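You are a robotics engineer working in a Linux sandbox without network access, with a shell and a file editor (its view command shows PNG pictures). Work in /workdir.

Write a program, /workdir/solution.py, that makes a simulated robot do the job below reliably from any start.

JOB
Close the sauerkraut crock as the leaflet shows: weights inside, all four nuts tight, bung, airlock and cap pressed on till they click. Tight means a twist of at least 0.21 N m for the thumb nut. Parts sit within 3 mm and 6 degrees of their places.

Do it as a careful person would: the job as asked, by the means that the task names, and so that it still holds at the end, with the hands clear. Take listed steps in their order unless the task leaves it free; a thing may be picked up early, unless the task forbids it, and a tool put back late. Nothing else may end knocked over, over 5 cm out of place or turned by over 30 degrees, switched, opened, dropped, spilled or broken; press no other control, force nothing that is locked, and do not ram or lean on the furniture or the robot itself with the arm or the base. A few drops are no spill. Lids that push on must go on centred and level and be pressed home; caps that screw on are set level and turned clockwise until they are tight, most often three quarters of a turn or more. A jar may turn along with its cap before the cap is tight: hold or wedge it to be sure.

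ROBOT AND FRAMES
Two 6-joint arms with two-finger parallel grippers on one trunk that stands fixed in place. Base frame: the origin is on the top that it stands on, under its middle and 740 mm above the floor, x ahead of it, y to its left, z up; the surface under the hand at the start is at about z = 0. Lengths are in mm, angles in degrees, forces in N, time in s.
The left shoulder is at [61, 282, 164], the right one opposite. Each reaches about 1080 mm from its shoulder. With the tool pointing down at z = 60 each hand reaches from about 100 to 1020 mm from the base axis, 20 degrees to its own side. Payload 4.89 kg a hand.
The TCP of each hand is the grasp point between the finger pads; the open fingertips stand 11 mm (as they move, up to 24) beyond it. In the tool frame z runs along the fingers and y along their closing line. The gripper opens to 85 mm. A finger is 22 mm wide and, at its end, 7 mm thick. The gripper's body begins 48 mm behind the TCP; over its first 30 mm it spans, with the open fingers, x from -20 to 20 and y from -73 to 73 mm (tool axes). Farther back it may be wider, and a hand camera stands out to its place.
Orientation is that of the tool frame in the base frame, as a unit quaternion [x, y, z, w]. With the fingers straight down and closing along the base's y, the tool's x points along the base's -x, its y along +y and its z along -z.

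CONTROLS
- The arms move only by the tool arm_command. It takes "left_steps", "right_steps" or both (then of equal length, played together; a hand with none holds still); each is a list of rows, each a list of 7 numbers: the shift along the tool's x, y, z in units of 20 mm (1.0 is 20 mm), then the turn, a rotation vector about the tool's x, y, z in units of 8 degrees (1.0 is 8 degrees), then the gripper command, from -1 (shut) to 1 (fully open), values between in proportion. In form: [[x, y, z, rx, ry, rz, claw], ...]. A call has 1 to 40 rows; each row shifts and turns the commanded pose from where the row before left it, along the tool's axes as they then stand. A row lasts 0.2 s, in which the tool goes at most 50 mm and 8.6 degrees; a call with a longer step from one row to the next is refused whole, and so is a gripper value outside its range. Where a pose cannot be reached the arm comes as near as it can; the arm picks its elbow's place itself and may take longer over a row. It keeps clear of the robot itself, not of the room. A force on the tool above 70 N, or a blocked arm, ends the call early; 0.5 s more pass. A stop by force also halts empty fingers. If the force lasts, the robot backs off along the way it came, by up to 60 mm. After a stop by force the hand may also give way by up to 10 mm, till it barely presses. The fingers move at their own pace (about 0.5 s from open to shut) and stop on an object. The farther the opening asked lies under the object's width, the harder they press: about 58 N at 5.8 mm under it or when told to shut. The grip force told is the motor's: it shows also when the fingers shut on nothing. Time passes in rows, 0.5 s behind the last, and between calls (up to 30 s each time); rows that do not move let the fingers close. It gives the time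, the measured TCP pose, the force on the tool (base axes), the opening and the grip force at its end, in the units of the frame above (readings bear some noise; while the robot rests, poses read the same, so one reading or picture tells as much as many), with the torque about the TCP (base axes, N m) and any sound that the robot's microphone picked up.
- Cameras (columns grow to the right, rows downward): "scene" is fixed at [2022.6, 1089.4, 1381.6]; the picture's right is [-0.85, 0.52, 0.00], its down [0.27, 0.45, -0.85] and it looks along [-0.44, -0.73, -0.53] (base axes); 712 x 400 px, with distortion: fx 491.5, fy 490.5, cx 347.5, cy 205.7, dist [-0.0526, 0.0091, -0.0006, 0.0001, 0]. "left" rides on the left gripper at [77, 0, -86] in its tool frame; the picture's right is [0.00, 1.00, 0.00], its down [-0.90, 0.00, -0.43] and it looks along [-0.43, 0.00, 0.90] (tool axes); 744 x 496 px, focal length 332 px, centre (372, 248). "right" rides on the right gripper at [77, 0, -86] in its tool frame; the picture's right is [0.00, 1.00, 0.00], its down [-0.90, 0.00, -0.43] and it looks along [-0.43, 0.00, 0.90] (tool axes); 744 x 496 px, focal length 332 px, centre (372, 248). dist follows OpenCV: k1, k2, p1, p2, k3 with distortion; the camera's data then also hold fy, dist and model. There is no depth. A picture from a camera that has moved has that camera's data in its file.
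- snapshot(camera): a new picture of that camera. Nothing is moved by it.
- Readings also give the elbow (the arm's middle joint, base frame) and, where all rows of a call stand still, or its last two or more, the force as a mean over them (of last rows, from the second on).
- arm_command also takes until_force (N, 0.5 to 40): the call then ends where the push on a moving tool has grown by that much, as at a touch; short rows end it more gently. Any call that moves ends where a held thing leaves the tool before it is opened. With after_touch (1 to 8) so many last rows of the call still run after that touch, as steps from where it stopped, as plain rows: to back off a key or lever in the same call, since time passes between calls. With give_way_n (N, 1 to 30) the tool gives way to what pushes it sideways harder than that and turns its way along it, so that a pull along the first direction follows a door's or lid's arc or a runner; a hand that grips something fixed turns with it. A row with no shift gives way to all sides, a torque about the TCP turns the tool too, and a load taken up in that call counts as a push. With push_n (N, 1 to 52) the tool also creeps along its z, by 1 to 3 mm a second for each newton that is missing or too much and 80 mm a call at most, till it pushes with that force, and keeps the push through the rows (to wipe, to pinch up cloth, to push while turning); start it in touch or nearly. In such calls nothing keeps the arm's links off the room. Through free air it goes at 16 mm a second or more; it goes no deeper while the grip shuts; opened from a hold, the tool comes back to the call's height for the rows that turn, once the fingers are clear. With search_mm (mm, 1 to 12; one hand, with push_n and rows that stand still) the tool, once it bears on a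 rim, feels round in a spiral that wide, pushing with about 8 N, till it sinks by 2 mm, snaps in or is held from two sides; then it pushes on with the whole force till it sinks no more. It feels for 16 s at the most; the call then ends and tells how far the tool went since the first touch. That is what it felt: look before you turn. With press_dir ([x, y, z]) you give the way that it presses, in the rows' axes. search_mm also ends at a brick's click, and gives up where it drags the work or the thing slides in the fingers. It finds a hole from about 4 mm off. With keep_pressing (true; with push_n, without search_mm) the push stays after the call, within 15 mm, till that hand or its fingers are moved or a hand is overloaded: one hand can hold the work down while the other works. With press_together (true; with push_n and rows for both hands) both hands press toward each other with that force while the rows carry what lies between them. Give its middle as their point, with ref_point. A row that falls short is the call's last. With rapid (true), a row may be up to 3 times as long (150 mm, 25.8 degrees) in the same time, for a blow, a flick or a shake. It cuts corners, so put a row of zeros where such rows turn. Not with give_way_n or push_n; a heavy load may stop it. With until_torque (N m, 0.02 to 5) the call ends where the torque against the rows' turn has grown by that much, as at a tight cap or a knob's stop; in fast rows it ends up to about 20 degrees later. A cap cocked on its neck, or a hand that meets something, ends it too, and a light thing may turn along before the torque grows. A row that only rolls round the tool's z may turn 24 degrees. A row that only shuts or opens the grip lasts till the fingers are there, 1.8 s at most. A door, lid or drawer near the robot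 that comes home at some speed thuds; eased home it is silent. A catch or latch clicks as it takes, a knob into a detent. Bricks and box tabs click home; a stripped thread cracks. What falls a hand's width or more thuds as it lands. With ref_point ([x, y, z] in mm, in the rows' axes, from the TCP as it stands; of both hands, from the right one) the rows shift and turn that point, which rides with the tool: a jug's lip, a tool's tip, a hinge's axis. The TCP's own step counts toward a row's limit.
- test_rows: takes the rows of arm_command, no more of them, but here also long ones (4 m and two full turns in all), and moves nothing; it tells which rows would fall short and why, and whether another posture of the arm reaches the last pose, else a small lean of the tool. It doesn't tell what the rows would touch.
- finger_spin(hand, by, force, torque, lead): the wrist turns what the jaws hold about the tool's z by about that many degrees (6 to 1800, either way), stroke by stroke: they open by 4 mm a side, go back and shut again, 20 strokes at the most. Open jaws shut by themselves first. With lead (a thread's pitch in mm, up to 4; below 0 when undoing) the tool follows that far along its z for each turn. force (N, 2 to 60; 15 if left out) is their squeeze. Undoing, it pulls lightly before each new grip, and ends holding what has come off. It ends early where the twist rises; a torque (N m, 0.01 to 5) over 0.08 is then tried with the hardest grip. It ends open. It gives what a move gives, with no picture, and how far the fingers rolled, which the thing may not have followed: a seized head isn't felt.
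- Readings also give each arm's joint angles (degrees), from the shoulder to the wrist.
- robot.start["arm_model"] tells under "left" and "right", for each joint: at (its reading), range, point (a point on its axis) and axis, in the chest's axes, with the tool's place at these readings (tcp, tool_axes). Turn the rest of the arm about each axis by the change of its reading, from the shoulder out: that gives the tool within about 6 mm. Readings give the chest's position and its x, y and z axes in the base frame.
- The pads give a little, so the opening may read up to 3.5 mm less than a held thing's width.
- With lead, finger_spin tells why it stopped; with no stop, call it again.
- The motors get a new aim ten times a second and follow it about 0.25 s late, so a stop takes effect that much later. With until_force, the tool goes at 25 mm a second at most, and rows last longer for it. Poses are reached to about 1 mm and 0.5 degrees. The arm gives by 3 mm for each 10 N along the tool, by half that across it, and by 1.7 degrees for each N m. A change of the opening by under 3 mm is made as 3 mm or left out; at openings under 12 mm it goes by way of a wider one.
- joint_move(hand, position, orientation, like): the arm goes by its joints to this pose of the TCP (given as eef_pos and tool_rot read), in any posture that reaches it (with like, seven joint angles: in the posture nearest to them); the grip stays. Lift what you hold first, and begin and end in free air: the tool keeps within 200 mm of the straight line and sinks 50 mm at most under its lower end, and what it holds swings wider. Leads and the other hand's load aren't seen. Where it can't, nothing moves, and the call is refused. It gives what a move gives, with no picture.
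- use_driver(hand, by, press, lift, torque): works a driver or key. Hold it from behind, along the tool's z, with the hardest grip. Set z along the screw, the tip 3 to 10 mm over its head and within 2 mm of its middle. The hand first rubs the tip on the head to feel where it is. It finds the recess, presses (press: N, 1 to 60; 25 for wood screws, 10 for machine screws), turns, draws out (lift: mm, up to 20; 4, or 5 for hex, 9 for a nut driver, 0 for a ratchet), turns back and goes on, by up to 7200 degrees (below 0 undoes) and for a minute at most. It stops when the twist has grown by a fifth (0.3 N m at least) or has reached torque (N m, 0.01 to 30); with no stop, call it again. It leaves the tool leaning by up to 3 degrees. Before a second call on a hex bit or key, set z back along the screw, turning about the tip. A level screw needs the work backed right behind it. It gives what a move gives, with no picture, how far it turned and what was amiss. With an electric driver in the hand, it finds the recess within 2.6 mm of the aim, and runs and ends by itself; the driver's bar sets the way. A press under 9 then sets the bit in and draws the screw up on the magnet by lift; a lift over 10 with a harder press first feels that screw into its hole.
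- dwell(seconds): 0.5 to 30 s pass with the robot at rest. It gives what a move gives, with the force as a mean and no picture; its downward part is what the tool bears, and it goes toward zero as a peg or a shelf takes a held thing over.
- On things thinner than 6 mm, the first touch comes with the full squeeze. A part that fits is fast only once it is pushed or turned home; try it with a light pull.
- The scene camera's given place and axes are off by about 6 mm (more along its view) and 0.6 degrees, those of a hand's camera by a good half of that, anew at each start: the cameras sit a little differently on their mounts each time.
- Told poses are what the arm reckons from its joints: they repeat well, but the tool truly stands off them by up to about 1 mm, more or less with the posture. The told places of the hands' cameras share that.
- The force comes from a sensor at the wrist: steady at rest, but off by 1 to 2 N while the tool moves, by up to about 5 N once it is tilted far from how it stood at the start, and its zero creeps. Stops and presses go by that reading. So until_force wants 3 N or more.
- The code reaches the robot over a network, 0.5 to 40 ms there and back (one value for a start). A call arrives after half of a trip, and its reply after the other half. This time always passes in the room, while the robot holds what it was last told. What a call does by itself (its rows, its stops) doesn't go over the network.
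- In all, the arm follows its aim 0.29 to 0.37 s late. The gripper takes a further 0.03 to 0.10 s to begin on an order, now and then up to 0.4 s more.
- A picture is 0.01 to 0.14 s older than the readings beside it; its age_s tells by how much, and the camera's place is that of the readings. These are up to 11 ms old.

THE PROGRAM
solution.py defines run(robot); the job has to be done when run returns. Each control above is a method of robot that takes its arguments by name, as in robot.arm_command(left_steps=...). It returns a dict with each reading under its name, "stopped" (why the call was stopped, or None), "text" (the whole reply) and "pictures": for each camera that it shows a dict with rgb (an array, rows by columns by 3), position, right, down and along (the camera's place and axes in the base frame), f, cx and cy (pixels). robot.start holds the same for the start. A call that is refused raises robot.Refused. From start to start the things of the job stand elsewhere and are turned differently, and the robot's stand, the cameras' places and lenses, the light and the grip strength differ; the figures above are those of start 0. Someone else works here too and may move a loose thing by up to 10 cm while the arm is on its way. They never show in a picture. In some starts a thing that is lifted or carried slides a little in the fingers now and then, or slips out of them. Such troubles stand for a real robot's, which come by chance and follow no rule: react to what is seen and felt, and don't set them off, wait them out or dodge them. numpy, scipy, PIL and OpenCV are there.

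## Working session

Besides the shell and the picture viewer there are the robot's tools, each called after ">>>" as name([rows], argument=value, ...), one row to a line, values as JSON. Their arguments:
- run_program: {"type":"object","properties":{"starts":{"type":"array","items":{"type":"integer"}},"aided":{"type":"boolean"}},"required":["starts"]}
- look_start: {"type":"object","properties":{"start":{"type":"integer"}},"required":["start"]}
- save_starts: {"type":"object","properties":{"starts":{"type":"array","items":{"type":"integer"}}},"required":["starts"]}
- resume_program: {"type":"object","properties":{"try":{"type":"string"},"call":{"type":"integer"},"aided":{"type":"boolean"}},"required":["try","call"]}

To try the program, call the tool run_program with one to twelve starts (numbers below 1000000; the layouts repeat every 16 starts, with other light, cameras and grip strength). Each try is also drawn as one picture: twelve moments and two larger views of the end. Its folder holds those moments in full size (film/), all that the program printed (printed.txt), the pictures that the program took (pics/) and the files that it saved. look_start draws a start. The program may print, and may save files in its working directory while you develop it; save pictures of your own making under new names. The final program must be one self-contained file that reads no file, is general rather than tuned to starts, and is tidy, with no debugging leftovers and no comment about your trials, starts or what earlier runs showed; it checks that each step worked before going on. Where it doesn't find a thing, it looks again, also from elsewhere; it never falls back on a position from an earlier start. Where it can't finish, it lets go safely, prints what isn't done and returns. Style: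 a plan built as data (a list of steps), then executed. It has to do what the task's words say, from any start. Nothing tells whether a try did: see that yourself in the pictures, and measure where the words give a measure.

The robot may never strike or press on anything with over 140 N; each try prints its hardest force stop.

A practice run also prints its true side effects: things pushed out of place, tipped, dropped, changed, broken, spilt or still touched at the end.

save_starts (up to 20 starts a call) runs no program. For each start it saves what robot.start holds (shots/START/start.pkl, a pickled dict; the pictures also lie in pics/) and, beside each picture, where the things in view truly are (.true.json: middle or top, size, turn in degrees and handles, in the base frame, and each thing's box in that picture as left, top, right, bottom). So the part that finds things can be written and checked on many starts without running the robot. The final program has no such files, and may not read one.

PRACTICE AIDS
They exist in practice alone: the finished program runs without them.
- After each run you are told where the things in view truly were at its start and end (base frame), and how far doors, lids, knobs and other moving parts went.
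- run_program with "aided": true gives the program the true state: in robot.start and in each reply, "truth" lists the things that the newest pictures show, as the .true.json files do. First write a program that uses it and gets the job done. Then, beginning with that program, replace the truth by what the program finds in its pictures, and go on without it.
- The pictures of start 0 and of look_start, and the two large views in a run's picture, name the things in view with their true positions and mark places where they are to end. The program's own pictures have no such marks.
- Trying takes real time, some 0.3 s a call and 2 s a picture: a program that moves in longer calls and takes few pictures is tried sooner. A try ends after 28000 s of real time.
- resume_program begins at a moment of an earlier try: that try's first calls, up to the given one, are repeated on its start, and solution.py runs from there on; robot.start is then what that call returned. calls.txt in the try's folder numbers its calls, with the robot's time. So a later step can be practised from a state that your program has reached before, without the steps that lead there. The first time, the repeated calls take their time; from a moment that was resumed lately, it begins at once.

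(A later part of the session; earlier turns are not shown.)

```bash
cd /workdir; cat src/50_arm.py src/60_room.py
```

```text
# ---------------------------------------------------------------- the arms

DOWN = np.diag([-1.0, 1.0, -1.0])
JOINTS = [0, 1, 3, 4, 5, 6]
ROW_SHIFT, ROW_TURN = 40.0, 8.0


class Setback(Exception):
    """Something did not go as planned; the step may be tried again."""


def pointing(point, yaw=0.0, pitch=0.0):
    """A pose of the tool with its fingers down, pitched toward its camera."""
    return Pose(point, turn(Z, yaw) @ turn(Y, pitch) @ DOWN)


def line(start, goal, shift=ROW_SHIFT):
    """The poses after each row of a straight move."""
    twist = start.twist_to(goal)
    count = 1 + int(max(np.linalg.norm(twist[:3]) / shift, np.linalg.norm(twist[3:]) / ROW_TURN))
    return [start.nudged(twist * (i + 1) / count) for i in range(count)]


def sweep(start, goal, extra):
    """The poses of a move that changes the tool's lean and roll evenly, rolling extra degrees more than needed."""
    leans = [swing(-Z, pose.axis) for pose in (start, goal)]
    rolls = [Pose(R=lean.T @ pose.R @ DOWN).yaw for lean, pose in zip(leans, (start, goal))]
    roll = wrap(rolls[1] - rolls[0])
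    roll -= np.copysign(extra, roll)
    first, last = rotvec(leans[0]), rotvec(leans[1])
    count = 1 + int(max(np.linalg.norm(goal.p - start.p) / ROW_SHIFT,
                        (abs(roll) + np.linalg.norm(last - first)) / ROW_TURN))
    return [Pose(start.p + t * (goal.p - start.p), turn(first + t * (last - first)) @ turn(Z, rolls[0] + t * roll) @ DOWN)
            for t in np.arange(1, count + 1) / count]


class Chain:
    """Kinematics and bulk of one arm, from the model that the robot tells."""

    UPPER_ARM = 11

    def __init__(self, model, chest):
        self.at = np.array(model["at"])[JOINTS]
        self.limits = np.array(model["range"])[JOINTS]
        self.points = chest(np.array(model["point"])[JOINTS])
        self.axes = unit(np.array(model["axis"])[JOINTS]) @ chest.R.T
        self.cross = np.cross(self.axes[:, None], -np.eye(3))
        self.tool = chest @ Pose(model["tcp"], Rotation.from_matrix(np.array(model["tool_axes"]).T).as_matrix())
        base, shoulder, elbow, wrist1, wrist2, flange = self.points
        inward, wrist3 = unit(shoulder - base), flange - 100 * self.tool.axis
        rods = [(1, shoulder, shoulder + 12 * inward, 60, 2), (1, shoulder, elbow + 131 * inward, 58, 9),
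                (2, elbow, wrist1, 62, 11), (2, wrist1 - 15 * inward, wrist2, 60, 5),
                (3, wrist2 + 0.2 * (wrist2 - wrist3), wrist3, 58, 5),
                (4, wrist3 - 20 * self.tool.axis, wrist3 + 25 * self.tool.axis, 56, 3)]
        self.rods = [(link, np.linspace(a, b, count)) for link, a, b, _, count in rods]
        self.radii = np.concatenate([np.full(count, radius) for *_, radius, count in rods])

    def frames(self, q):
        a = np.radians(q - self.at)[:, None, None]
        turns = np.eye(3) + np.sin(a) * self.cross + (1 - np.cos(a)) * (self.cross @ self.cross)
        return list(itertools.accumulate((Pose(p - R @ p, R) for p, R in zip(self.points, turns)), Pose.__matmul__))

    def balls(self, q):
        """Balls (x, y, z, radius) that cover the links, beginning with the upper arm."""
        frames = self.frames(q)
        return np.c_[np.vstack([frames[link](points) for link, points in self.rods]), self.radii]

    def solve(self, goal, q):
        """The joint angles nearest to q that put the tool at the goal, or None."""
        for _ in range(25):
            frames = self.frames(q)
            tool = frames[-1] @ self.tool
            miss = tool.twist_to(goal)
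            if np.abs(miss).max() < 0.3:
                return q
            axes = np.array([frame.R @ axis for frame, axis in zip(frames, self.axes)])
            levers = tool.p - [frame(point) for frame, point in zip(frames, self.points)]
            rates = np.c_[np.radians(np.cross(axes, levers)), axes].T
            step = np.linalg.solve(rates.T @ rates + 1e-3 * np.eye(6), rates.T @ miss)
            q = q + step * min(1.0, 30 / np.abs(step).max())
        return None

    def allows(self, q, margin=0.0):
        """Whether the joints keep within their ranges, with neither elbow nor wrist stretched out."""
        return (q is not None and (q > self.limits[:, 0] + margin).all() and (q < self.limits[:, 1] - margin).all()
                and q[2] > 15 + margin and abs(q[4] - 90) < 75 - margin)

    def posture(self, goal):
        """The arm's usual, elbow-up posture for this pose, or None."""
        plain = Pose(goal.p, swing(-Z, goal.axis) @ DOWN)
        q = self.solve(plain, np.array([10.0, 10.0, 110.0, 120.0, 90.0, 10.0]))
        if q is None:
            return None
        roll = rotvec(plain.R.T @ goal.R)[2] * np.sign(self.axes[5] @ self.tool.axis)
        q = np.r_[q[:5], wrap(q[5] + roll)]
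        return q if self.allows(q, margin=10) else None


class Arm:
    """One arm with its gripper and camera. hold is the tool's pose in the frame of the part that it holds."""

    def __init__(self, robot, side):
        start = robot.start
        self.robot, self.side, self.sign = robot, side, 1 if side == "left" else -1
        self.chain = Chain(start["arm_model"][side], Pose(start["chest position"], np.array(start["chest axes"]).T))
        self.opening, self.mount, self.held, self.hold, self.snaps = FULL_OPENING, Pose(), None, None, 0
        self.take_in(start)
        self.camera = self.pose.inv() @ View(start["pictures"][side], self.mount, self.pose, self.width).told

    def take_in(self, reply, aim=None):
        """Notes the readings of a reply, and tells why its call was stopped."""
        stopped = reply["stopped"] or ""
        self.measured = Pose(reply[self.side + "_eef_pos"], Rotation.from_quat(reply[self.side + "_tool_rot"]).as_matrix())
        on_aim = aim is not None and not stopped and np.abs(aim.twist_to(self.measured)).max() < 1.5
        self.pose = aim if on_aim else self.measured
        self.q = np.array(reply[self.side + "_joint angles"])[JOINTS]
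        self.width = reply[self.side + "_width"]
        self.snaps += reply["text"].count("snap")
        if self.held and ("left the tool" in stopped or self.width < KINDS[self.held.kind].grip.width / 2
                          or reply[self.side + "_gripper_force"] < 2):
            lost, self.held = self.held, None
            raise Setback(f"the {lost.kind} slipped out of the fingers")
        return stopped

    def play(self, poses, **options):
        """Runs through the poses, one to a row, and tells why it was stopped."""
        claw = float(np.clip(2 * self.opening / FULL_OPENING - 1, -1, 1))
        for first in range(0, len(poses), 40):
            batch = poses[first:first + 40]
            steps = [a.inv() @ b for a, b in zip([self.pose] + batch, batch)]
            rows = [[*(step.p / 20).tolist(), *(rotvec(step.R) / 8).tolist(), claw] for step in steps]
            stopped = self.take_in(self.robot.arm_command(**{self.side + "_steps": rows}, **options), batch[-1])
            if stopped:
                return stopped
        return ""

    def follow(self, poses):
        if self.play(poses) or np.linalg.norm(self.pose.p - poses[-1].p) > 8:
            raise Setback(f"the {self.side} arm was held up")

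    def glide(self, goal, shift=20.0):
        self.follow(line(self.pose, goal, shift))

    def feel(self, goal, force, shift=5.0):
        """Goes slowly toward the goal, and tells whether it touched something on the way."""
        return bool(self.play(line(self.pose, goal, shift), until_force=force))

    def push(self, force, **options):
        """Presses straight down with this force."""
        self.play([self.pose] * 8, push_n=force, press_dir=(-self.pose.R[2]).tolist(), **options)

    def grip(self, opening):
        self.opening = opening
        self.play([self.pose])

    def spin(self, by, torque):
        """Screws the nut between the fingers down. Tells how far they rolled, and whether the torque was met."""
        rolled = 0.0
        while by - rolled > 30:
            reply = self.robot.finger_spin(hand=self.side, by=min(by - rolled, 1800), lead=1.0, torque=torque)
            stopped = self.take_in(reply)
            stroke = float(re.search(r"fingers rolled:\s*(\S+)", reply["text"])[1])
            rolled += stroke
            if "torque asked" in stopped:
                return rolled, True
            if stopped or stroke < 1:
                raise Setback(f"the nut did not turn well ({stopped})")
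        return rolled, False

    def look(self):
        view = View(self.robot.snapshot(camera=self.side)["pictures"][self.side], self.mount, None, self.width)
        self.pose = view.tool = view.told @ self.camera.inv()
        return view

    def gazing(self, point, azimuth, slant, distance):
        """The tool's pose at which the camera looks at a point from that side, slant degrees off the vertical."""
        R = pointing(point, azimuth + 180, angle(self.camera.axis, Z) - slant).R
        return Pose(point - R @ self.camera(distance * Z), R)

    @property
    def hand(self):
        """Balls in the tool's frame that cover the gripper and what it holds."""
        balls = gripper_balls(round(self.width))
        return np.vstack([balls, load_balls(self.held, self.hold)]) if self.held else balls


# ---------------------------------------------------------------- planning moves

HOVER = 70.0
STEEPEST = 62.0


class Room:
    """What one arm has to keep clear of: the table, the things on it and the other arm."""

    def __init__(self, arm, other, things, ceiling):
        self.arm, self.ceiling, self.costs = arm, ceiling, {}
        self.tree = cKDTree(np.vstack([thing.pose(thing.shape.skin) for thing in things] + [np.zeros((1, 3))]))
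        self.other = np.vstack([other.chain.balls(other.q), placed(other.hand[-8:], other.pose)])

    def gaps(self, balls):
        """How far each ball is from touching anything."""
        centres = balls[:, :3]
        things = self.tree.query(centres, distance_upper_bound=balls[:, 3].max() + 25)[0]
        other = (distance.cdist(centres, self.other[:, :3]) - self.other[:, 3]).min(1) - 20
        return np.minimum.reduce([things, other, centres[:, 2]]) - balls[:, 3]

    def posture_cost(self, q):
        """How awkward a posture is. The upper arm is bulky and its model rough, so it is only steered away."""
        if q is None:
            return np.inf
        upper, lower = np.split(self.gaps(self.arm.chain.balls(q)), [Chain.UPPER_ARM])
        if lower.min() < 0:
            return np.inf
        return (max(0.0, 10 - upper.min()) / 15) ** 2 + (q[5] / 140) ** 4 + (30 / q[2]) ** 2

    def cost(self, pose, opening, way=Z, load=None):
        """How awkward it is to come to a pose along a way, and to leave again with a load; infinite if impossible."""
        key = np.round(np.r_[pose.p, 100 * pose.R.ravel(), 9 * way, opening]).tobytes()
        if key not in self.costs:
            self.costs[key] = self._cost(pose, gripper_balls(round(opening)), way, load)
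        return self.costs[key]

    def _cost(self, pose, hand, way, load):
        tilt = angle(pose.axis, -Z)
        if tilt > STEEPEST:
            return np.inf
        shifts = [min(d, HOVER) * way + max(d - HOVER, 0) * Z for d in (0, 12, 25, 45, 70, 95, 120, 150)]
        gaps = np.array([self.gaps(placed(hand, pose.shifted(shift))) for shift in shifts]).min(0)
        if gaps.min() < 0 or load is not None and any(self.gaps(placed(load, pose.shifted(shift))).min() < 2 for shift in shifts[2:]):
            return np.inf
        return (tilt / 30) ** 2 + 0.3 * np.exp(-gaps / 3).sum() + self.posture_cost(self.arm.chain.posture(pose))

    def raised(self, pose, extra=0.0):
        """The pose, lifted as far as needed to take the hand and its load above the ceiling."""
        balls = placed(self.arm.hand, pose)
        return pose.shifted(max(0.0, self.ceiling + extra - (balls[:, 2] - balls[:, 3]).min()) * Z)

    def route(self, goal):
        """The poses of a free way to a goal above the ceiling."""
        arm = self.arm
        for lift, roll in itertools.product((0, 60, 140), (0, 360)):
            first, last = self.raised(arm.pose, lift), self.raised(goal, lift)
            rise, across = line(arm.pose, first, 25), sweep(first, last, roll) + line(last, goal)
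            hand, q = arm.hand, arm.q
            for pose in rise + across:
                q = arm.chain.solve(pose, q)
                if not arm.chain.allows(q, -2 if pose in rise else 0):
                    break
                if pose in across and (self.gaps(placed(hand, pose)).min() < 5 or self.posture_cost(q) == np.inf):
                    break
            else:
                return rise + across
        raise Setback(f"the {arm.side} arm has no free way")


@functools.cache
def holds(name):
    """The poses of the tool, in a part's frame, at which the pads take it well."""
    grip, found = KINDS[name].grip, []
    for lean in {sign * lean for lean in grip.leans for sign in (1, -1)}:
        R = pointing(Z, 0, lean).R
        downhill = -np.sign(R[2, 0]) * R[:, 0]
        aside = min(abs(lean), 45) / 7.5
        tip = (grip.low + (PAD_HALF - aside) * abs(R[2, 0])) * Z - aside * downhill
        pose = Pose(tip - finger_reach(grip.width) * R[:, 2], R)
        found += [upright(0, 0, 0, 15 * spin) @ upright(0, grip.offset, 0, flip) @ pose
                  for spin in range(grip.spins) for flip in (0, 180)]
    return found


@dataclass(frozen=True)
class Grasp:
    """A way to take a part: the tool's pose on it, and the direction in which it comes and goes."""
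    arm: Arm
    part: Thing
    pose: Pose
    way: np.ndarray

    @property
    def hover(self):
        return self.pose.shifted(HOVER * self.way)


def best_seat(room, name, hold, seats):
    """The cost and the tool's pose of the handiest way to set a held part on one of the seats."""
    return min(((room.cost(seat @ hold, KINDS[name].grip.opening), seat @ hold) for seat in seats), key=first_of)


def best_grasp(room, part, seats, near=None):
    """The cost and the handiest grasp from which the part can go on to a seat; with near, one close to that grasp."""
    picks = []
    for hold in holds(part.kind):
        pose = part.pose @ hold
        if near is None or np.abs(near.pose.twist_to(pose)).max() < 12:
            for way in (-pose.axis, Z):
                cost = room.cost(pose, KINDS[part.kind].grip.opening, way, load_balls(part, hold))
                if cost < np.inf:
                    picks.append((cost + angle(way, -pose.axis) / 30, hold, Grasp(room.arm, part, pose, way)))
                    break
    best = np.inf, None
    for cost, hold, grasp in sorted(picks, key=first_of):
        if cost + (angle(hold.axis, -Z) / 30) ** 2 < best[0]:
            best = min(best, (cost + best_seat(room, part.kind, hold, seats)[0], grasp), key=first_of)
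    return best
```

```bash
cd /workdir; cat src/70_job.py src/80_plan.py
```

```text
# ---------------------------------------------------------------- the work

IN_HAND = np.array([5, 1, 5, 2, 8, 3.0])
SEATED = np.array([6, 6, 6, 8, 8, 10.0])
STOCK = (["tray"], ["stand", "weight", "gasket", "lid"], ["cap", "float", "nut", "cup", "bung"])
TIGHT, SNUG = 0.3, 0.08


@dataclass(frozen=True, eq=False)
class Place:
    """Where a part belongs in the crock's frame. It is aimed by its base, and is let go rest mm above its seat."""
    kind: str
    seat: Pose
    base: str
    rest: float = 0.0
    pad: float = 0.0


class Job:
    """The two arms, what they know of the table, and what they can do."""

    def __init__(self, robot):
        self.arms = [Arm(robot, side) for side in ("left", "right")]
        self.active, self.grasp, self.surveys, self.calibrated = None, None, 0, False
        self.crock, self.others, self.fitted, self.clicked, self.turned = None, [], {}, set(), {}

    # ------------------------------------------------------------ knowing

    @property
    def stack(self):
        """The crock and all that is fitted to it."""
        return [self.crock, *self.fitted.values()] if self.crock else []

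    @property
    def top(self):
        return max((thing.pose(thing.shape.bounds)[1, 2] for thing in self.stack), default=300.0)

    def bodies(self, without):
        return [thing.body for thing in self.stack if thing is not without]

    def room(self, arm, without=None):
        other = self.arms[arm is self.arms[0]]
        return Room(arm, other, [thing for thing in self.stack + self.others if thing is not without], self.top + 25)

    def seats(self, place):
        """The poses at which a part is let go, one for each turn at which it fits."""
        seat = (self.crock.pose @ place.seat).shifted(place.rest * Z)
        return [seat @ upright(0, 0, 0, yaw) for yaw in np.arange(0, 360, KINDS[place.kind].period or 15)]

    def shift_stack(self, base, seen):
        """Moves the crock and all on it to where one of them was seen."""
        period = KINDS[base.kind].period
        yaw = wrap(seen.pose.yaw - base.pose.yaw, period) if period else 0.0
        change = upright(*seen.pose.p[:2], 0, yaw) @ upright(*-base.pose.p[:2], 0)
        for thing in self.stack:
            thing.pose = change @ thing.pose

    def track(self, name, views):
        """Corrects the crock's place by how the views show that part of it."""
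        base = next(thing for thing in self.stack if thing.kind == name)
        pose, score = fit(base.shape, base.pose, views, FLAT, REACHES, self.bodies(base))
        if score < 0.3:
            raise Setback(f"the {name} is not where it was")
        self.shift_stack(base, Thing(name, pose, score))

    # ------------------------------------------------------------ moving

    def travel(self, arm, goal):
        """Takes a hand over a pose, at a height that clears the crock, with the other hand out of the way."""
        if self.active not in (None, arm):
            self.park(self.active)
        self.active, room = arm, self.room(arm)
        arm.follow(room.route(room.raised(goal)))

    def park(self, arm):
        arm.follow(self.room(arm).route(pointing((360, 290 * arm.sign, 450))))
        self.active = None

    def approach(self, arm, pose):
        """Looks from above a pose, feels its way down to it and looks again."""
        self.travel(arm, pose)
        if arm.opening < FULL_OPENING:
            arm.grip(FULL_OPENING)
        views = [arm.look()]
        if arm.feel(pose, 8):
            raise Setback("something is in the way")
        return views + [arm.look()]

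    def gaze(self, arm, point, azimuth, slant, distance):
        """A view of a point from about that side."""
        room = self.room(arm)
        poses = [room.raised(arm.gazing(point, azimuth + off, slant, distance)) for off in (0, 15, -15, 30, -30, 60, -60)]
        self.travel(arm, min(poses, key=lambda pose: room.cost(pose, FULL_OPENING) + poses.index(pose)))
        return arm.look()

    # ------------------------------------------------------------ looking

    def survey(self):
        """Looks over the table and round the crock, each time from other places, and finds everything anew."""
        aside = (0, 1, -1)[self.surveys % 3]
        self.surveys += 1
        back, wide = [], []
        for arm in self.arms:
            arm.grip(FULL_OPENING)
            for views, pose in ((back, pointing((420, 220 * arm.sign, 400), 0, 45)),
                                (wide, pointing((500 + 50 * aside, (290 + 90 * aside) * arm.sign, 410), 0, 12))):
                self.travel(arm, pose)
                views.append(arm.look())
            if not self.calibrated:
                arm.mount = back[-1].mount = mount_from_fingers(wide[-1])
        self.others = choose(find("leaflet", back, []), [])
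        self.find_crock(wide)
        views = wide + self.walk_round(20 * aside)
        if not self.fitted:
            self.crock.pose = label_side(self.crock.pose, views)
        for names in STOCK:
            known = self.stack + self.others
            wanted = [name for name in names if sum(thing.kind == name for thing in known) < KINDS[name].count]
            self.others += choose([thing for name in wanted for thing in find(name, views, known)], known)

    def find_crock(self, views):
        base = next((thing for thing in self.stack if thing.kind == "lid"), self.crock)
        name, floor = (base.kind, base.pose.p[2]) if base else ("crock", 0.0)
        seen = choose(find(name, views, self.others, floor=floor), [])
        if not seen:
            raise Setback("the crock is not to be seen")
        if base:
            self.shift_stack(base, seen[0])
        else:
            self.crock = seen[0]

    def walk_round(self, aside):
        """Views of the crock from its four sides; the first time, they show how the cameras truly sit."""
        views = []
        for arm in self.arms:
            sides = sorted((self.crock.pose.yaw + 90 * k for k in range(4)), key=lambda yaw: wrap(yaw - 90 * arm.sign) ** 2)
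            own = [self.gaze(arm, self.crock.pose(90 * Z), side + aside, slant, distance)
                   for side, slant, distance in zip(sides, (25, 42, 42), (260, 320, 320))]
            self.find_crock(own)
            if not self.calibrated:
                arm.mount, self.crock.pose = calibrate(own, self.crock.pose)
            for view in own:
                view.mount = arm.mount
                self.track("lid" if any(place.kind == "lid" for place in self.fitted) else "crock", [view])
            views += own
        self.calibrated = True
        return views

    def recognise(self, part, views):
        """Finds a loose part again in close views, also if it has been moved."""
        known = [thing for thing in self.stack + self.others if thing is not part]
        blockers = [thing.body for thing in known if thing.kind not in ("tray", "gasket")]
        found = find(part.kind, views, known, part.middle[:2] + [[-140], [140]])
        if part.pose.p[2] > 40:
            found.append(refit(part.kind, part.pose, views, LOOSE, blockers))
        seen = max(found, key=score_of, default=None)
        if seen is None or seen.score < 0.35:
            self.others.remove(part)
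            raise Setback(f"the {part.kind} is not where it was")
        part.pose, part.score = seen.pose, seen.score

    def inspect(self, arm, place, highest):
        """Checks from two sides that a part sits at its place, at most so many mm above its seat."""
        part = self.fitted[place]
        arm.grip(FULL_OPENING)
        views = [arm.look()]
        side = np.degrees(np.arctan2(*(views[0].camera.p - part.middle)[1::-1]))
        views.append(self.gaze(arm, part.middle, side + np.copysign(100, -wrap(side - 180)), 30, 190))
        self.track(place.base, views)
        guesses = [part.pose @ upright(0, 0, 0, yaw) for yaw in ((0, 20, 40) if place.kind == "nut" else (0,))]
        pose, score = max((fit(part.shape, guess, views, SEATED, REACHES, self.bodies(part)) for guess in guesses),
                          key=lambda found: found[1])
        off, period = (self.crock.pose @ place.seat).inv() @ pose, KINDS[place.kind].period
        twist = abs(wrap(off.yaw, period)) if period > 60 else 0.0
        print(f"  {place.kind}: off by {np.round(off.p, 1)} mm, tilted {off.tilt:.1f}, turned {twist:.1f} degrees ({score:.2f})")
        if score < 0.3 or np.linalg.norm(off.p[:2]) > 2.8 or not -4 < off.p[2] < highest + 3 or max(off.tilt, twist) > 6:
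            self.others.append(Thing(place.kind, pose, score))
            del self.fitted[place]
            raise Setback(f"the {place.kind} does not sit at its place")

    # ------------------------------------------------------------ handling

    def fetch(self, place):
        """Takes a loose part for this place, after a close look at it."""
        for _ in range(4):
            parts = [thing for thing in self.others if thing.kind == place.kind]
            if not parts:
                raise Setback(f"no {place.kind} is to be seen")
            part = max(parts, key=lambda thing: thing.score + thing.pose.p[2] / 100)
            _, grasp = min((best_grasp(self.room(arm, part), part, self.seats(place)) for arm in self.arms), key=first_of)
            if grasp is None:
                raise Setback(f"the {place.kind} cannot be taken as it lies")
            self.recognise(part, self.approach(grasp.arm, grasp.hover))
            _, grasp = best_grasp(self.room(grasp.arm, part), part, self.seats(place), near=grasp)
            if grasp:
                return self.take(grasp)
        raise Setback(f"the {place.kind} keeps looking different")

    def take(self, grasp):
        arm, part, grip = grasp.arm, grasp.part, KINDS[grasp.part.kind].grip
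        self.grasp = grasp
        arm.glide(grasp.hover)
        arm.grip(grip.opening)
        if arm.feel(grasp.pose, 5, shift=4) and np.linalg.norm(arm.pose.p - grasp.pose.p) > 2:
            raise Setback(f"the fingers met something on their way to the {part.kind}")
        arm.grip(grip.squeeze)
        if not -4 < arm.width - grip.width < 3:
            arm.grip(grip.opening)
            raise Setback(f"the fingers missed the {part.kind}")
        self.others.remove(part)
        arm.held, arm.hold = part, part.pose.inv() @ arm.measured
        arm.glide(grasp.hover, 10)
        return arm

    def let_go(self, arm, way=Z):
        """Opens the fingers a little and draws back; gives the part, with the pose at which it was left."""
        part, arm.held = arm.held, None
        part.pose = arm.measured @ arm.hold.inv()
        arm.grip(KINDS[part.kind].grip.opening)
        arm.glide(arm.pose.shifted(HOVER * way), 12)
        return part

    def aim(self, arm, place):
        """Brings a held part over its place, sees how both stand, and gives the tool's pose for letting go."""
        part = arm.held
        cost, pose = best_seat(self.room(arm), part.kind, arm.hold, self.seats(place))
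        if cost == np.inf:
            raise Setback(f"the {part.kind} cannot reach its place as it is held")
        hover = pose.shifted((self.top + 14 - (pose @ arm.hold.inv()).p[2]) * Z)
        self.travel(arm, hover.shifted(40 * Z - 35 * hover.R[:, 0]))
        views = [arm.look()]
        arm.glide(hover)
        views.append(arm.look())
        tool = views[-1].tool
        held, score = fit(part.shape, tool @ arm.hold.inv(), views[-1:], IN_HAND, REACHES, frame=tool)
        print(f"  in hand {np.round(arm.hold.inv().twist_to(tool.inv() @ held), 1)} ({score:.2f})")
        if score < 0.3:
            raise Setback(f"the {part.kind} has shifted in the fingers")
        arm.hold = held.inv() @ tool
        for view in views:
            view.load = [(part.shape, view.tool @ arm.hold.inv())]
        self.track(place.base, views)
        goal = min(self.seats(place), key=lambda seat: np.linalg.norm(seat.twist_to(held)[3:]))
        arm.glide(goal.shifted((held.p[2] - goal.p[2]) * Z) @ arm.hold, 10)
        return goal @ arm.hold

    def lower(self, arm, goal):
        """Feels its way down with a held part, feeling round if it catches; tells how high above the goal it stays."""
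        touched = arm.feel(goal.shifted(8 * Z), 4, shift=3) or arm.feel(goal.shifted(-5 * Z), 4, shift=2)
        if touched and arm.measured.p[2] > goal.p[2] + 4:
            arm.push(8, search_mm=3)
        return arm.measured.p[2] - goal.p[2]

    def reach_down(self, place, low, opening):
        """Brings an empty, upright hand over a fitted part; gives its pose with the fingertips low mm up the part."""
        part = self.fitted[place]
        def poses():
            return [pointing(part.pose.p + (low + finger_reach(opening)) * Z, yaw) for yaw in range(0, 360, 30)]
        options = [(room.cost(pose, opening) + (room.arm is not self.active), room.arm, index)
                   for room in (self.room(arm, part) for arm in self.arms) for index, pose in enumerate(poses())]
        cost, arm, index = min(options, key=first_of)
        if cost == np.inf:
            raise Setback(f"the {place.kind} is out of reach")
        self.track(place.base, self.approach(arm, poses()[index].shifted(45 * Z)))
        arm.glide(poses()[index].shifted(45 * Z))
        arm.grip(opening)
        return arm, poses()[index]

    def turn_nut(self, place, by, torque):
        """Screws a nut down by so many degrees at most; tells how far it went and whether it met the torque."""
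        nut, grip = self.fitted[place], KINDS["nut"].grip
        arm, pose = self.reach_down(place, grip.low, grip.opening)
        if arm.feel(pose, 5, shift=4) and arm.measured.p[2] > pose.p[2] + 3:
            raise Setback("the fingers met something on their way to the nut")
        rolled, met = arm.spin(by, torque)
        self.turned[place] += rolled
        nut.pose.p[2] = max(place.seat.p[2], nut.pose.p[2] - rolled / 360)
        print(f"  nut turned by {rolled:.0f} degrees, {self.turned[place]:.0f} in all" + f", to {torque} N m" * met)
        arm.grip(grip.opening + 4)
        arm.glide(arm.pose.shifted(HOVER * Z))
        return rolled, met

    def recover(self):
        """Lets go safely, and takes both hands out of the way."""
        arm = self.active
        if arm and arm.held:
            self.travel(arm, self.grasp.hover)
            arm.feel(self.grasp.hover, 5) or arm.feel(self.grasp.pose.shifted(-4 * Z), 4, shift=3)
            self.others.append(self.let_go(arm, self.grasp.way))
        if arm:
            self.park(arm)

    # ------------------------------------------------------------ the steps

    def put(self, place):
        """Sets a part at its place, unless it is there."""
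        if place in self.fitted:
            return
        arm = self.fetch(place)
        arm.snaps = 0
        height = self.lower(arm, self.aim(arm, place))
        print(f"  touch at {height:.1f}")
        if abs(height) > 4.2:
            raise Setback(f"the {place.kind} does not go to its place")
        part = self.fitted[place] = self.let_go(arm)
        part.pose = self.crock.pose @ place.seat.shifted(place.rest * Z * (place.kind in ("nut", "bung"))) @ upright(0, 0, 0, wrap(part.pose.yaw - self.crock.pose.yaw) * (place.kind == "nut"))
        self.turned[place] = 0.0
        if arm.snaps:
            self.clicked.add(place)
        self.inspect(arm, place, place.rest * 1.5 if place.kind != "float" else 0)

    def start_nut(self, place):
        """Sets a nut on its stud and runs it most of the way down."""
        self.put(place)
        _, met = self.turn_nut(place, 1620 - self.turned[place], SNUG)
        self.inspect(self.active, place, 2)

    def tighten(self, places):
        """Tightens the nuts crosswise, round after round, until none of them gives any more."""
        for _ in range(4):
            results = [self.turn_nut(place, 1400, TIGHT) for place in places]
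            if all(met and rolled < 30 for rolled, met in results):
                return
        raise Setback("the nuts do not stay tight")

    def press_on(self, place):
        """Sets a part at its place and presses it home with the fingertips till it clicks."""
        self.put(place)
        if place not in self.clicked:
            part = self.fitted[place]
            arm, pose = self.reach_down(place, part.shape.bounds[1, 2], place.pad)
            arm.snaps = 0
            arm.feel(pose.shifted(-8 * Z), 4, shift=3)
            for force in (25, 38, 52):
                if not arm.snaps:
                    arm.push(force)
                    print(f"  pushed {force}: {arm.measured.p[2] - pose.p[2]:.1f} snaps {arm.snaps}")
            arm.glide(pose.shifted(HOVER * Z))
            if not arm.snaps:
                raise Setback(f"the {place.kind} did not click")
            self.clicked.add(place)
            part.pose.p[2] = place.seat.p[2]
            self.inspect(arm, place, 0)


# ---------------------------------------------------------------- the plan

WEIGHTS = [Place("weight", upright(0, 0, 88, yaw), "crock") for yaw in (0, 180)]
GASKET = Place("gasket", upright(0, 0, 130), "crock", rest=2.5)
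LID = Place("lid", upright(0, 0, 137), "crock")
NUTS = [Place("nut", Pose(stud + 149 * Z), "lid", rest=6) for stud in STUDS]
BUNG = Place("bung", upright(0, 0, 154), "lid", rest=4.5, pad=12)
CUP = Place("cup", upright(0, 0, 157), "lid", rest=2, pad=23)
FLOAT = Place("float", upright(0, 0, 195), "cup", rest=14)
CAP = Place("cap", upright(0, 0, 223), "cup", rest=1.5, pad=16)

PLAN = [
    ("find the crock and its parts", Job.survey),
    *[(f"put weight {n} in the crock", Job.put, place) for n, place in enumerate(WEIGHTS, 1)],
    ("lay the gasket on the rim", Job.put, GASKET),
    ("set the lid over the studs", Job.put, LID),
    *[(f"start nut {n} on its stud", Job.start_nut, place) for n, place in enumerate(NUTS, 1)],
    ("tighten the four nuts", Job.tighten, NUTS),
    ("press the bung into the lid", Job.press_on, BUNG),
    ("press the airlock cup into the bung", Job.press_on, CUP),
    ("put the float in the cup", Job.put, FLOAT),
    ("press the cap onto the cup", Job.press_on, CAP),
]
ATTEMPTS = 5


def carry_out(job, name, action, *arguments):
    """Does one step, looking again after each setback; tells whether it got done."""
    print(name)
    for attempt in range(ATTEMPTS):
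        try:
            if attempt:
                job.recover()
                if action is not Job.survey:
                    job.survey()
            action(job, *arguments)
            return True
        except Setback as setback:
            print(f"  setback: {setback}")
    return False


def run(robot):
    job = Job(robot)
    undone = list(itertools.dropwhile(lambda step: carry_out(job, *step), PLAN))
    job.recover()
    print("NOT DONE: " + "; ".join(name for name, *_ in undone) if undone else "The crock is closed.")
```

```bash
cd /workdir; cat src/20_shapes.py src/40_fit.py src/45_find.py
```

```text
# ---------------------------------------------------------------- shapes

def circle(radius, at=(0, 0), lobes=0, depth=0.0):
    a = np.linspace(0, 2 * np.pi, int(np.clip(5 * radius, 24, 144)), endpoint=False)
    r = radius - depth * (1 - np.cos(lobes * a)) / 2
    return np.c_[r * np.cos(a), r * np.sin(a)] + at[:2]


def polygon(corners, step=1.5):
    corners = np.asarray(corners, float)
    sides = []
    for a, b in zip(corners, np.roll(corners, -1, 0)):
        n = max(1, round(np.linalg.norm(b - a) / step))
        sides.append(a + (np.arange(n)[:, None] + 0.5) / n * (b - a))
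    return np.vstack(sides)


def box(x0, x1, y0, y1, yaw=0.0, step=1.5):
    return polygon([(x0, y0), (x1, y0), (x1, y1), (x0, y1)], step) @ turn(Z, yaw)[:2, :2].T


def half_disc(radius, gap):
    a = np.linspace(np.arcsin(gap / radius), np.pi - np.arcsin(gap / radius), 100)
    return polygon(np.c_[radius * np.cos(a), radius * np.sin(a)])


def stack(outline, heights):
    return np.vstack([np.c_[outline, np.full(len(outline), z)] for z in heights])


class Shape:
    """A solid made of upright prisms (outline, foot, top), less holes bored from above."""

    CELL = 0.5

    def __init__(self, prisms, holes=()):
        reach = max(np.abs(outline).max() for outline, _, _ in prisms) + 2
        self.half = int(reach / self.CELL)
        self.foot = np.full((2 * self.half + 1,) * 2, np.inf, np.float32)
        self.top = -self.foot
        for outline, z0, z1 in prisms:
            cells = self._cells(outline)
            self.foot[cells] = np.minimum(self.foot[cells], z0)
            self.top[cells] = np.maximum(self.top[cells], z1)
        for outline, z0, _ in holes:
            self.top[self._cells(outline)] = z0
        self.core = cv2.dilate(self.foot, np.ones((3, 3))) + 0.2, cv2.erode(self.top, np.ones((3, 3))) - 0.2
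        self.walls = [self._wall(*p) for p in prisms] + [self._wall(o[::-1], a, b) for o, a, b in holes]
        self.rims = np.concatenate([self._rim(wall, end) for wall in self.walls for end in (0, 1)], axis=1)
        self.pieces = [stack(outline, heights) for outline, *heights in prisms]
        self.bounds = np.array([np.vstack(self.pieces).min(0), np.vstack(self.pieces).max(0)])
        tops = np.concatenate([self._rim(wall, 1) for wall in self.walls], axis=1)
        self.crown = tops[:, ~self.hides(tops[0], 1e4 * Z)]
        cells = 6 * np.argwhere((self.top > self.foot)[::6, ::6])
        self.skin = np.vstack([np.c_[(cells - self.half) * self.CELL, self.top[tuple(cells.T)]]]
                              + [stack(o, np.linspace(z0, z1, 2 + int((z1 - z0) / 3))) for o, z0, z1 in (*prisms, *holes)])
        self.middle = self.skin.mean(0)

    def _cells(self, outline):
        mask = np.zeros(self.foot.shape, np.uint8)
        cv2.fillPoly(mask, [np.int32((outline[:, ::-1] / self.CELL + self.half) * 16)], 1, shift=4)
        return mask > 0

    @staticmethod
    def _wall(outline, z0, z1):
        along = unit(np.roll(outline, -1, 0) - np.roll(outline, 1, 0))
        flat = np.zeros(len(outline))
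        return np.c_[outline, flat], np.c_[along, flat], np.c_[along[:, 1], -along[:, 0], flat], z0, z1

    def _rim(self, wall, end):
        points, along, out, *heights = wall
        points = points + heights[end] * Z
        within = points + (0.2 - 0.4 * end) * Z
        free = self.inside(within - 0.8 * out) & ~self.inside(within + 0.8 * out)
        return np.array([points[free], along[free]])

    def inside(self, points, well=False):
        foot, top = self.core if well else (self.foot, self.top)
        cell = np.clip(np.rint(points[..., :2] / self.CELL) + self.half, 0, 2 * self.half).astype(int)
        cell, z = (cell[..., 0], cell[..., 1]), points[..., 2]
        return (z > foot[cell]) & (z < top[cell])

    def hides(self, points, eye):
        """Whether the solid stands between each point and the eye, both in its own frame."""
        ray = unit(eye - points) + 1e-9
        cuts = (self.bounds[:, None] - points) / ray
        near = np.maximum(cuts.min(0).max(1), 1.0)
        far = np.minimum(cuts.max(0).min(1), np.linalg.norm(eye - points, axis=1))
        hit = near < far
        steps = near[hit, None] + (far - near)[hit, None] * np.linspace(0, 1, 40) ** 1.5
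        hit[hit] = self.inside(points[hit, None] + steps[..., None] * ray[hit, None], well=True).any(1)
        return hit

    def contour(self, eye):
        """Points and directions of the edges that show from the eye, in the solid's own frame."""
        points, along = [self.rims[0]], [self.rims[1]]
        for outline, _, out, z0, z1 in self.walls:
            facing = ((eye - outline) * out).sum(1) > 0
            ends = np.flatnonzero(facing != np.roll(facing, 1))
            heights = np.arange(z0 + 1, z1 - 0.5, 1.2)[:, None, None]
            side, outward = outline[ends] + heights * Z, 0.8 * out[ends]
            points.append(side[~self.inside(side + outward) & self.inside(side - outward)])
            along.append(np.tile(Z, (len(points[-1]), 1)))
        points, along = np.vstack(points), np.vstack(along)
        shown = ~self.hides(points, eye) & (np.abs((unit(eye - points) * along).sum(1)) < 0.97)
        return points[shown], along[shown]


class Lines:
    """Straight edges that always show, given by their ends."""

    def __init__(self, ends, step):
        ends = np.array(ends, float)
        counts = [2 + int(np.linalg.norm(b - a) / step) for a, b in ends]
        self.points = np.vstack([np.linspace(a, b, n) for (a, b), n in zip(ends, counts)])
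        self.along = np.repeat(unit(ends[:, 1] - ends[:, 0]), counts, axis=0)

    def contour(self, eye):
        return self.points, self.along


class Easel(Lines):
    """A sloping sheet on a prop: the solid of a side profile (x, z), whose first side is the sheet."""

    def __init__(self, profile, half_width):
        corners = [(x, side * half_width, z) for (x, z), side in zip(np.array(profile)[[0, 0, 1, 1]], (-1, 1, 1, -1))]
        super().__init__(list(zip(corners, np.roll(corners, -1, 0))), 4.0)
        (_, foot), (_, top), _ = profile
        self.crown = np.array([self.points, unit(self.along * [1, 1, 0])])
        self.crown[0, :, 2] = np.where(self.points[:, 2] > (foot + top) / 2, top, foot)
        self.skin = stack(polygon(profile, 6.0), np.linspace(-half_width, half_width, 71))[:, [0, 2, 1]]
        self.pieces, self.middle = [self.skin[::7]], self.points.mean(0)

    def hides(self, points, eye):
        return np.zeros(len(points), bool)


# ---------------------------------------------------------------- pictures and edge fitting

def background(image):
    """What an image with values from 0 to 1 looks like without its small things."""
    return cv2.resize(cv2.medianBlur(np.uint8(250 * image[::4, ::4]), 45) / np.float32(250), image.shape[::-1])


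class View:
    """One picture of a hand camera. mount is the correction of that camera's told place."""

    def __init__(self, picture, mount, tool, width):
        self.rgb = np.ascontiguousarray(picture["rgb"])
        self.tone = cv2.GaussianBlur(np.sqrt(self.rgb / np.float32(255)), (0, 0), 0.7)
        axes = np.array([picture["right"], picture["down"], picture["along"]]).T
        self.told = Pose(picture["position"], Rotation.from_matrix(axes).as_matrix())
        self.f, self.centre = picture["f"], np.array([picture["cx"], picture["cy"]]) - 0.5
        self.mount, self.tool, self.width, self.load = mount, tool, width, []

    @property
    def camera(self):
        return self.told @ self.mount

    @property
    def hand(self):
        """The bodies of the gripper and of its load."""
        return [(gripper_shape(round(self.width)), self.tool @ SIDEWAYS), *self.load]

    def project(self, points):
        local = self.camera.inv()(points)
        return self.f * local[..., :2] / np.maximum(local[..., 2:], 1.0) + self.centre

    def cast(self, pixel, height):
        """Where the ray through a pixel meets the level plane at this height."""
        camera = self.camera
        ray = camera.R @ np.r_[(np.asarray(pixel) - self.centre) / self.f, 1.0]
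        return camera.p + ray * (height - camera.p[2]) / ray[2]

    def shows(self, points, blockers=()):
        size = np.array(self.rgb.shape[1::-1])
        pixels = self.project(points)
        shown = ((pixels > 3) & (pixels < size - 4)).all(1)
        for shape, pose in blockers:
            back = pose.inv()
            shown &= ~shape.hides(back(points), back(self.camera.p))
        return shown

    def cover(self, bodies):
        """The pixels that these bodies cover."""
        mask = np.zeros(self.rgb.shape[:2], np.uint8)
        for shape, pose in bodies:
            for piece in shape.pieces:
                cv2.fillConvexPoly(mask, cv2.convexHull(np.int32(self.project(pose(piece)).clip(-2e4, 2e4))), 1)
        return mask

    def colours(self):
        """For each colour of the small parts, how much each pixel looks like it."""
        red, green, blue = np.moveaxis(self.tone, 2, 0)
        light = (red + green + blue) / 3 + 0.01
        warm, cold = (red - green) / light, (blue - green) / light
        grey = np.exp(-((warm - 0.015) / 0.09) ** 2 - ((cold + 0.005) / 0.09) ** 2)
        grey = np.clip(1 - (1 - grey) / (1.02 - background(grey)), 0, 1)
        light = light / (background(light) + 0.01)
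        return {"red": np.clip((warm + cold - 0.15) / 0.2, 0, 1), "blue": np.clip((cold - warm - 0.1) / 0.2, 0, 1),
                "dark": grey * np.clip((1.0 - light) / 0.12, 0, 1), "pale": grey * np.clip((light - 0.85) / 0.15, 0, 1)}

    def sample(self, image, pixels):
        pixels = np.float32(pixels)
        return cv2.remap(image, pixels[..., 0], pixels[..., 1], cv2.INTER_LINEAR, borderMode=cv2.BORDER_REPLICATE)

    def edges(self, shape, pose, reach, blockers=()):
        """Seeks the picture's edge across each contour point of the shape, up to reach pixels (more when near).

        Gives the points, the change of their miss per mm of shift, the miss in pixels and the edge's strength.
        """
        points, along = shape.contour(pose.inv()(self.camera.p))
        points, along = pose(points), along @ pose.R.T
        shown = self.shows(points, blockers)
        points, along = points[shown], along[shown]
        if not len(points):
            return points, points, np.zeros(0), np.zeros(0)
        reach = 2 + round((reach - 2) * max(1.0, self.f / np.linalg.norm(points.mean(0) - self.camera.p)))
        pixels = self.project(points)
        along = unit(self.project(points + 0.1 * along) - pixels)
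        across = np.c_[-along[:, 1], along[:, 0]]
        offsets = np.arange(-reach - 1.5, reach + 1.6, 0.5)
        line = pixels[:, None] + offsets[:, None] * across[:, None]
        profile = sum(self.sample(self.tone, line + k * along[:, None]) for k in (-1, 0, 1)) / 3
        step = np.linalg.norm(profile[:, 4:] - profile[:, :-4], axis=2)
        before, here, after, offsets = step[:, :-2], step[:, 1:-1], step[:, 2:], offsets[3:-3]
        peaks = here * ((here >= before) & (here > after))
        best = np.arange(len(points)), (np.sqrt(peaks) * np.exp(-(offsets / reach) ** 2)).argmax(1)
        bend = np.minimum(before[best] - 2 * here[best] + after[best], -1e-6)
        miss = offsets[best[1]] + np.clip(0.25 * (before[best] - after[best]) / bend, -0.25, 0.25)
        slope = np.stack([((self.project(points + 0.1 * e) - pixels) * across).sum(1) for e in (X, Y, Z)], 1) * 10
        return points, slope, miss, np.clip(peaks[best] / 0.12, 0, 1)


def twist_rows(points, slope, about):
    """The change of the misses per mm of shift and per degree of turn about a point."""
    return np.c_[slope, np.radians(np.cross(points - about, slope))]


def robust_step(rows, miss, strength, scale, spread, strayed):
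    """Least-squares step that discounts stray edges and keeps within spread of the first guess."""
    step = np.zeros(rows.shape[1])
    for _ in range(4):
        weight = strength / (1 + ((miss - rows @ step) / scale) ** 2) ** 2
        normal = rows.T @ (rows * weight[:, None]) + np.diag(1 / spread ** 2)
        step = np.linalg.solve(normal, rows.T @ (miss * weight) - strayed / spread ** 2)
    return step


def fit(shape, guess, views, spread, reaches, blockers=(), frame=Pose()):
    """Moves a shape onto the edges in the views; gives its pose and the share of its contour that they bear out.

    spread tells how far it may shift and turn along the frame's axes.
    """
    spread, start = np.maximum(spread, 1e-3) / 3, frame.inv() @ guess
    local = start
    for reach in reaches:
        pose = frame @ local
        found = [view.edges(shape, pose, reach, [*view.hand, *blockers]) for view in views]
        points, slope, miss, strength = (np.concatenate(column) for column in zip(*found))
        if len(points) < 12:
            return pose, 0.0
        rows = twist_rows(frame.inv()(points), slope @ frame.R, local.p)
        step = robust_step(rows, miss, strength, max(reach / 2, 0.8), spread, start.twist_to(local))
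        local = local.nudged(step)
    return frame @ local, float(np.mean(strength * np.exp(-(miss - rows @ step) ** 2 / 1.5)))


def calibrate(views, crock):
    """Finds how a camera truly sits, from its own open fingers and the crock seen from several sides."""
    mount = views[0].mount
    spread = np.array([8, 8, 12, 0.6, 0.6, 0.6, 10, 10, 1e-3, 1e-3, 1e-3, 10])
    for reach in (5, 4, 3, 3, 2, 2, 2):
        rows, misses, strengths = [], [], []
        for view in views:
            view.mount = mount
            for shape, pose, blockers in ((PAD_EDGES, view.tool, []), (KINDS["crock"].shape, crock, view.hand)):
                points, slope, miss, strength = view.edges(shape, pose, reach, blockers)
                by_camera = -twist_rows(view.told.inv()(points), slope @ view.told.R, mount.p)
                rows.append(np.c_[by_camera, twist_rows(points, slope, crock.p) * (pose is crock)])
                misses.append(miss)
                strengths.append(strength)
        step = robust_step(np.vstack(rows), np.concatenate(misses), np.concatenate(strengths),
                           max(reach / 2, 0.8), spread, np.r_[Pose().twist_to(mount), np.zeros(6)])
        mount, crock = mount.nudged(step[:6]), crock.nudged(step[6:])
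    return mount, crock


def mount_from_fingers(view):
    """A first correction of a camera's place, from its open fingers alone."""
    view.mount, best = Pose(), (-1.0, None)
    for shift in itertools.product((-4, 0, 4), (-4, 0, 4), (-7, 0, 7)):
        view.mount = Pose(shift)
        for reach in (10, 7, 5, 3, 2, 2):
            _, slope, miss, strength = view.edges(PAD_EDGES, view.tool, reach)
            rows = -slope @ view.told.R
            step = robust_step(rows, miss, strength, max(reach / 2, 1.0), np.full(3, 10.0), view.mount.p)
            view.mount = view.mount.shifted(step)
        best = max(best, (np.sum(strength * np.exp(-miss ** 2 / 3)), view.mount), key=lambda pair: pair[0])
    view.mount = best[1]
    return view.mount


# ---------------------------------------------------------------- finding things

FLAT = np.array([10, 10, 0, 0, 0, 10.0])
LOOSE = np.array([10, 10, 4, 12, 12, 30.0])
REACHES = (8, 6, 4, 3, 2, 2)
SURE = 0.25


class Overhead:
    """Views laid onto level planes and merged, as if an area were seen from straight above."""

    CELL = 2.0

    def __init__(self, views, area, blockers):
        self.views, self.corner = views, area[0]
        self.grid = area[0] + self.CELL * np.moveaxis(np.indices(np.int32((area[1] - area[0]) / self.CELL)), 0, 2)
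        self.masks = [np.float32(1 - cv2.dilate(view.cover([*view.hand, *blockers]), np.ones((5, 5)))) for view in views]

    def merge(self, height, measure):
        """The mean over the views of measure(view, lay), where lay puts an image onto the plane at this height."""
        total, weights = 0.0, 2e-7
        for view, mask in zip(self.views, self.masks):
            camera = view.camera
            x, y, z = np.r_[self.corner, height] - camera.p
            lens = np.array([[view.f, 0, view.centre[0]], [0, view.f, view.centre[1]], [0, 0, 1]])
            warp = lens @ camera.R.T @ np.array([[0, self.CELL, x], [self.CELL, 0, y], [0, 0, z]])
            lay = functools.partial(cv2.warpPerspective, M=warp, dsize=self.grid.shape[1::-1],
                                    flags=cv2.INTER_LINEAR | cv2.WARP_INVERSE_MAP)
            away = self.grid - camera.p[:2]
            ahead = away @ camera.axis[:2] + z * camera.axis[2] > 0
            weight = cv2.erode(lay(mask), np.ones((3, 3))) * ahead / ((away ** 2).sum(2) + z * z)
            total, weights = total + weight * measure(view, lay), weights + weight
        return total / weights

    def edges(self, height):
        """The edges on a plane, as complex numbers with their strength and twice their direction."""
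        def measure(view, lay):
            tone = lay(view.tone)
            field = ((cv2.Sobel(tone, -1, 0, 1) + 1j * cv2.Sobel(tone, -1, 1, 0)) ** 2).sum(2)
            return field / (np.abs(field) + 0.06)
        return self.merge(height, measure)

    def peaks(self, response, count, share, apart=14):
        """The cells of the count highest peaks, and of those that come close to them."""
        cells = np.argwhere((response == ndimage.maximum_filter(response, int(apart / self.CELL) * 2 + 1)) & (response > 0.1))
        cells = sorted(map(tuple, cells), key=lambda cell: -response[cell])[:count + 4]
        return [cell for cell in cells if response[cell] > share * response[cells[:count][-1]]]

    def by_outline(self, kind, floor):
        """Upright poses at which the edges match the kind's outline from above."""
        points, along = kind.shape.crown
        levels = 4 * np.round(points[:, 2] / 4)
        size = [fft.next_fast_len(n + int(np.abs(points[:, :2]).max() / self.CELL)) for n in self.grid.shape[:2]]
        spectra = {level: fft.fft2(np.complex64(self.edges(floor + points[levels == level, 2].mean())), size)
                   for level in set(levels) if np.mean(levels == level) > 0.08}
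        yaws = np.arange(0, kind.period or 1, np.degrees(5 / np.linalg.norm(points[:, :2], axis=1).max()))
        responses = []
        for yaw in yaws:
            R, total = turn(Z, yaw)[:2], 0
            cells, normals = np.int32(np.rint(points @ R.T / self.CELL)) % size, (along @ R.T @ [1j, -1]) ** 2
            for level, spectrum in spectra.items():
                stamp = np.zeros(size, np.complex64)
                np.add.at(stamp, tuple(cells[levels == level].T), normals[levels == level])
                total = total + spectrum * fft.fft2(stamp).conj()
            responses.append(cv2.GaussianBlur(fft.ifft2(total).real[:self.grid.shape[0], :self.grid.shape[1]], (0, 0), 0.7))
        responses = np.array(responses) / len(points)
        return [upright(*self.grid[cell], floor, yaws[responses[(..., *cell)].argmax()])
                for cell in self.peaks(responses.max(0), kind.count, 0.75)]

    def by_colour(self, kind, height):
        """Points at which a blot of the kind's colour stands out."""
        blots = self.merge(height, lambda view, lay: lay(view.colours[kind.colour]))
        radius = np.ptp(kind.shape.bounds, axis=0).max() / 2 / self.CELL
        response = ndimage.gaussian_filter(blots, 0.5 * radius) - ndimage.gaussian_filter(blots, 2 * radius)
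        return [self.grid[cell] for cell in self.peaks(response, kind.count, 0.25)]


def best_views(views, point, blockers, count=4):
    """The nearest views that show a point."""
    showing = [view for view in views if view.shows(point[None], [*view.hand, *blockers])[0]]
    return sorted(showing, key=lambda view: np.linalg.norm(view.camera.p - point))[:count]


def colour_share(kind, pose, views, blockers):
    """How much of what shows of a part at this pose has the part's colour."""
    points = pose(kind.shape.middle + 0.8 * (kind.shape.skin[::12] - kind.shape.middle))
    shares = [view.sample(view.colours[kind.colour], view.project(points)[None])[0][view.shows(points, [*view.hand, *blockers])]
              for view in views]
    return float(np.sum(np.concatenate(shares)) / max(sum(map(len, shares)), len(points) / 2))


def refit(name, guess, views, spread, blockers, reaches=REACHES, frame=Pose()):
    """The thing as the views show it near a guess; its score counts both edges and colour."""
    kind = KINDS[name]
    pose, score = fit(kind.shape, guess, views, spread, reaches, blockers, frame)
    if kind.colour and score:
        score *= min(1.0, colour_share(kind, pose, views, blockers) / 0.4)
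    return Thing(name, pose, score)


def settle(name, guesses, views, blockers):
    """The best of several resting poses, fitted; it leaves its resting tilt and height only where that shows clearly."""
    rough = sorted((refit(name, guess, views, FLAT, blockers, (7, 5, 3)) for guess in guesses), key=score_of)
    flat = max((refit(name, thing.pose, views, FLAT, blockers) for thing in rough[-3:]), key=score_of)
    free = refit(name, flat.pose, views, LOOSE, blockers) if KINDS[name].grip else flat
    return free if free.score > flat.score + 0.1 else flat


def find(name, views, known, area=TABLE, floor=None):
    """The things of a kind that the views show in an area, apart from the known ones; best first."""
    kind = KINDS[name]
    blockers = [thing.body for thing in known if thing.kind not in ("tray", "gasket")]
    overhead = Overhead(views, area, blockers)
    level = floor if floor is not None else TRAY_FLOOR * (name not in ("crock", "leaflet", "tray"))
    found = []
    if kind.colour:
        heights = {tilt: lying(kind.shape, tilt, 0, Z, level)(kind.shape.middle)[2] for tilt in kind.rests}
        for _, tilts in itertools.groupby(kind.rests, lambda tilt: round((heights[tilt] - heights[0]) / 25)):
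            tilts = list(tilts)
            for spot in overhead.by_colour(kind, heights[tilts[0]]):
                ground = floor_under(spot, known) if floor is None else floor
                found.append([lying(kind.shape, tilt, azimuth, spot, ground) for tilt in tilts
                              for azimuth in (range(0, 360, 30) if tilt % 180 else range(0, kind.period or 1, 20))])
    else:
        for guess in overhead.by_outline(kind, level):
            ground = floor_under(guess.p, known) if floor is None and level else level
            found.append([guess.shifted((ground - level + lift) * Z) for lift in ((0, SLATS) if name == "gasket" else (0,))])
    found = [(guesses, best_views(views, guesses[0](kind.shape.middle), blockers * bool(kind.colour))) for guesses in found]
    return [settle(name, guesses, near, blockers) for guesses, near in found if near]


def label_side(crock, views):
    """The crock's pose, turned so that its label is on its -y side; the letters show as upright edges."""
    def lettering(pose):
        wall = pose([[66 * heading(yaw) + z * Z for yaw in range(-115, -64)] for z in range(*LABEL_HEIGHTS, 2)])
        view = max(views, key=lambda view: unit(view.camera.p - pose.p) @ pose.R @ -Y)
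        return np.median(np.abs(np.diff(view.sample(view.tone, view.project(wall)).mean(2), axis=1)).mean(1))
    return max((crock @ upright(0, 0, 0, yaw) for yaw in range(0, 360, 90)), key=lettering)


def choose(candidates, known):
    """The best candidates that are neither too many of their kind nor in another thing's place."""
    chosen = list(known)
    for thing in sorted(candidates, key=score_of, reverse=True):
        rivals = [other for other in chosen if other.kind == thing.kind or KINDS[other.kind].colour and KINDS[thing.kind].colour]
        if (thing.score > SURE and sum(other.kind == thing.kind for other in rivals) < KINDS[thing.kind].count
                and all(np.linalg.norm((thing.middle - other.middle)[:2]) > 20 for other in rivals)):
            chosen.append(thing)
    return chosen[len(known):]
```

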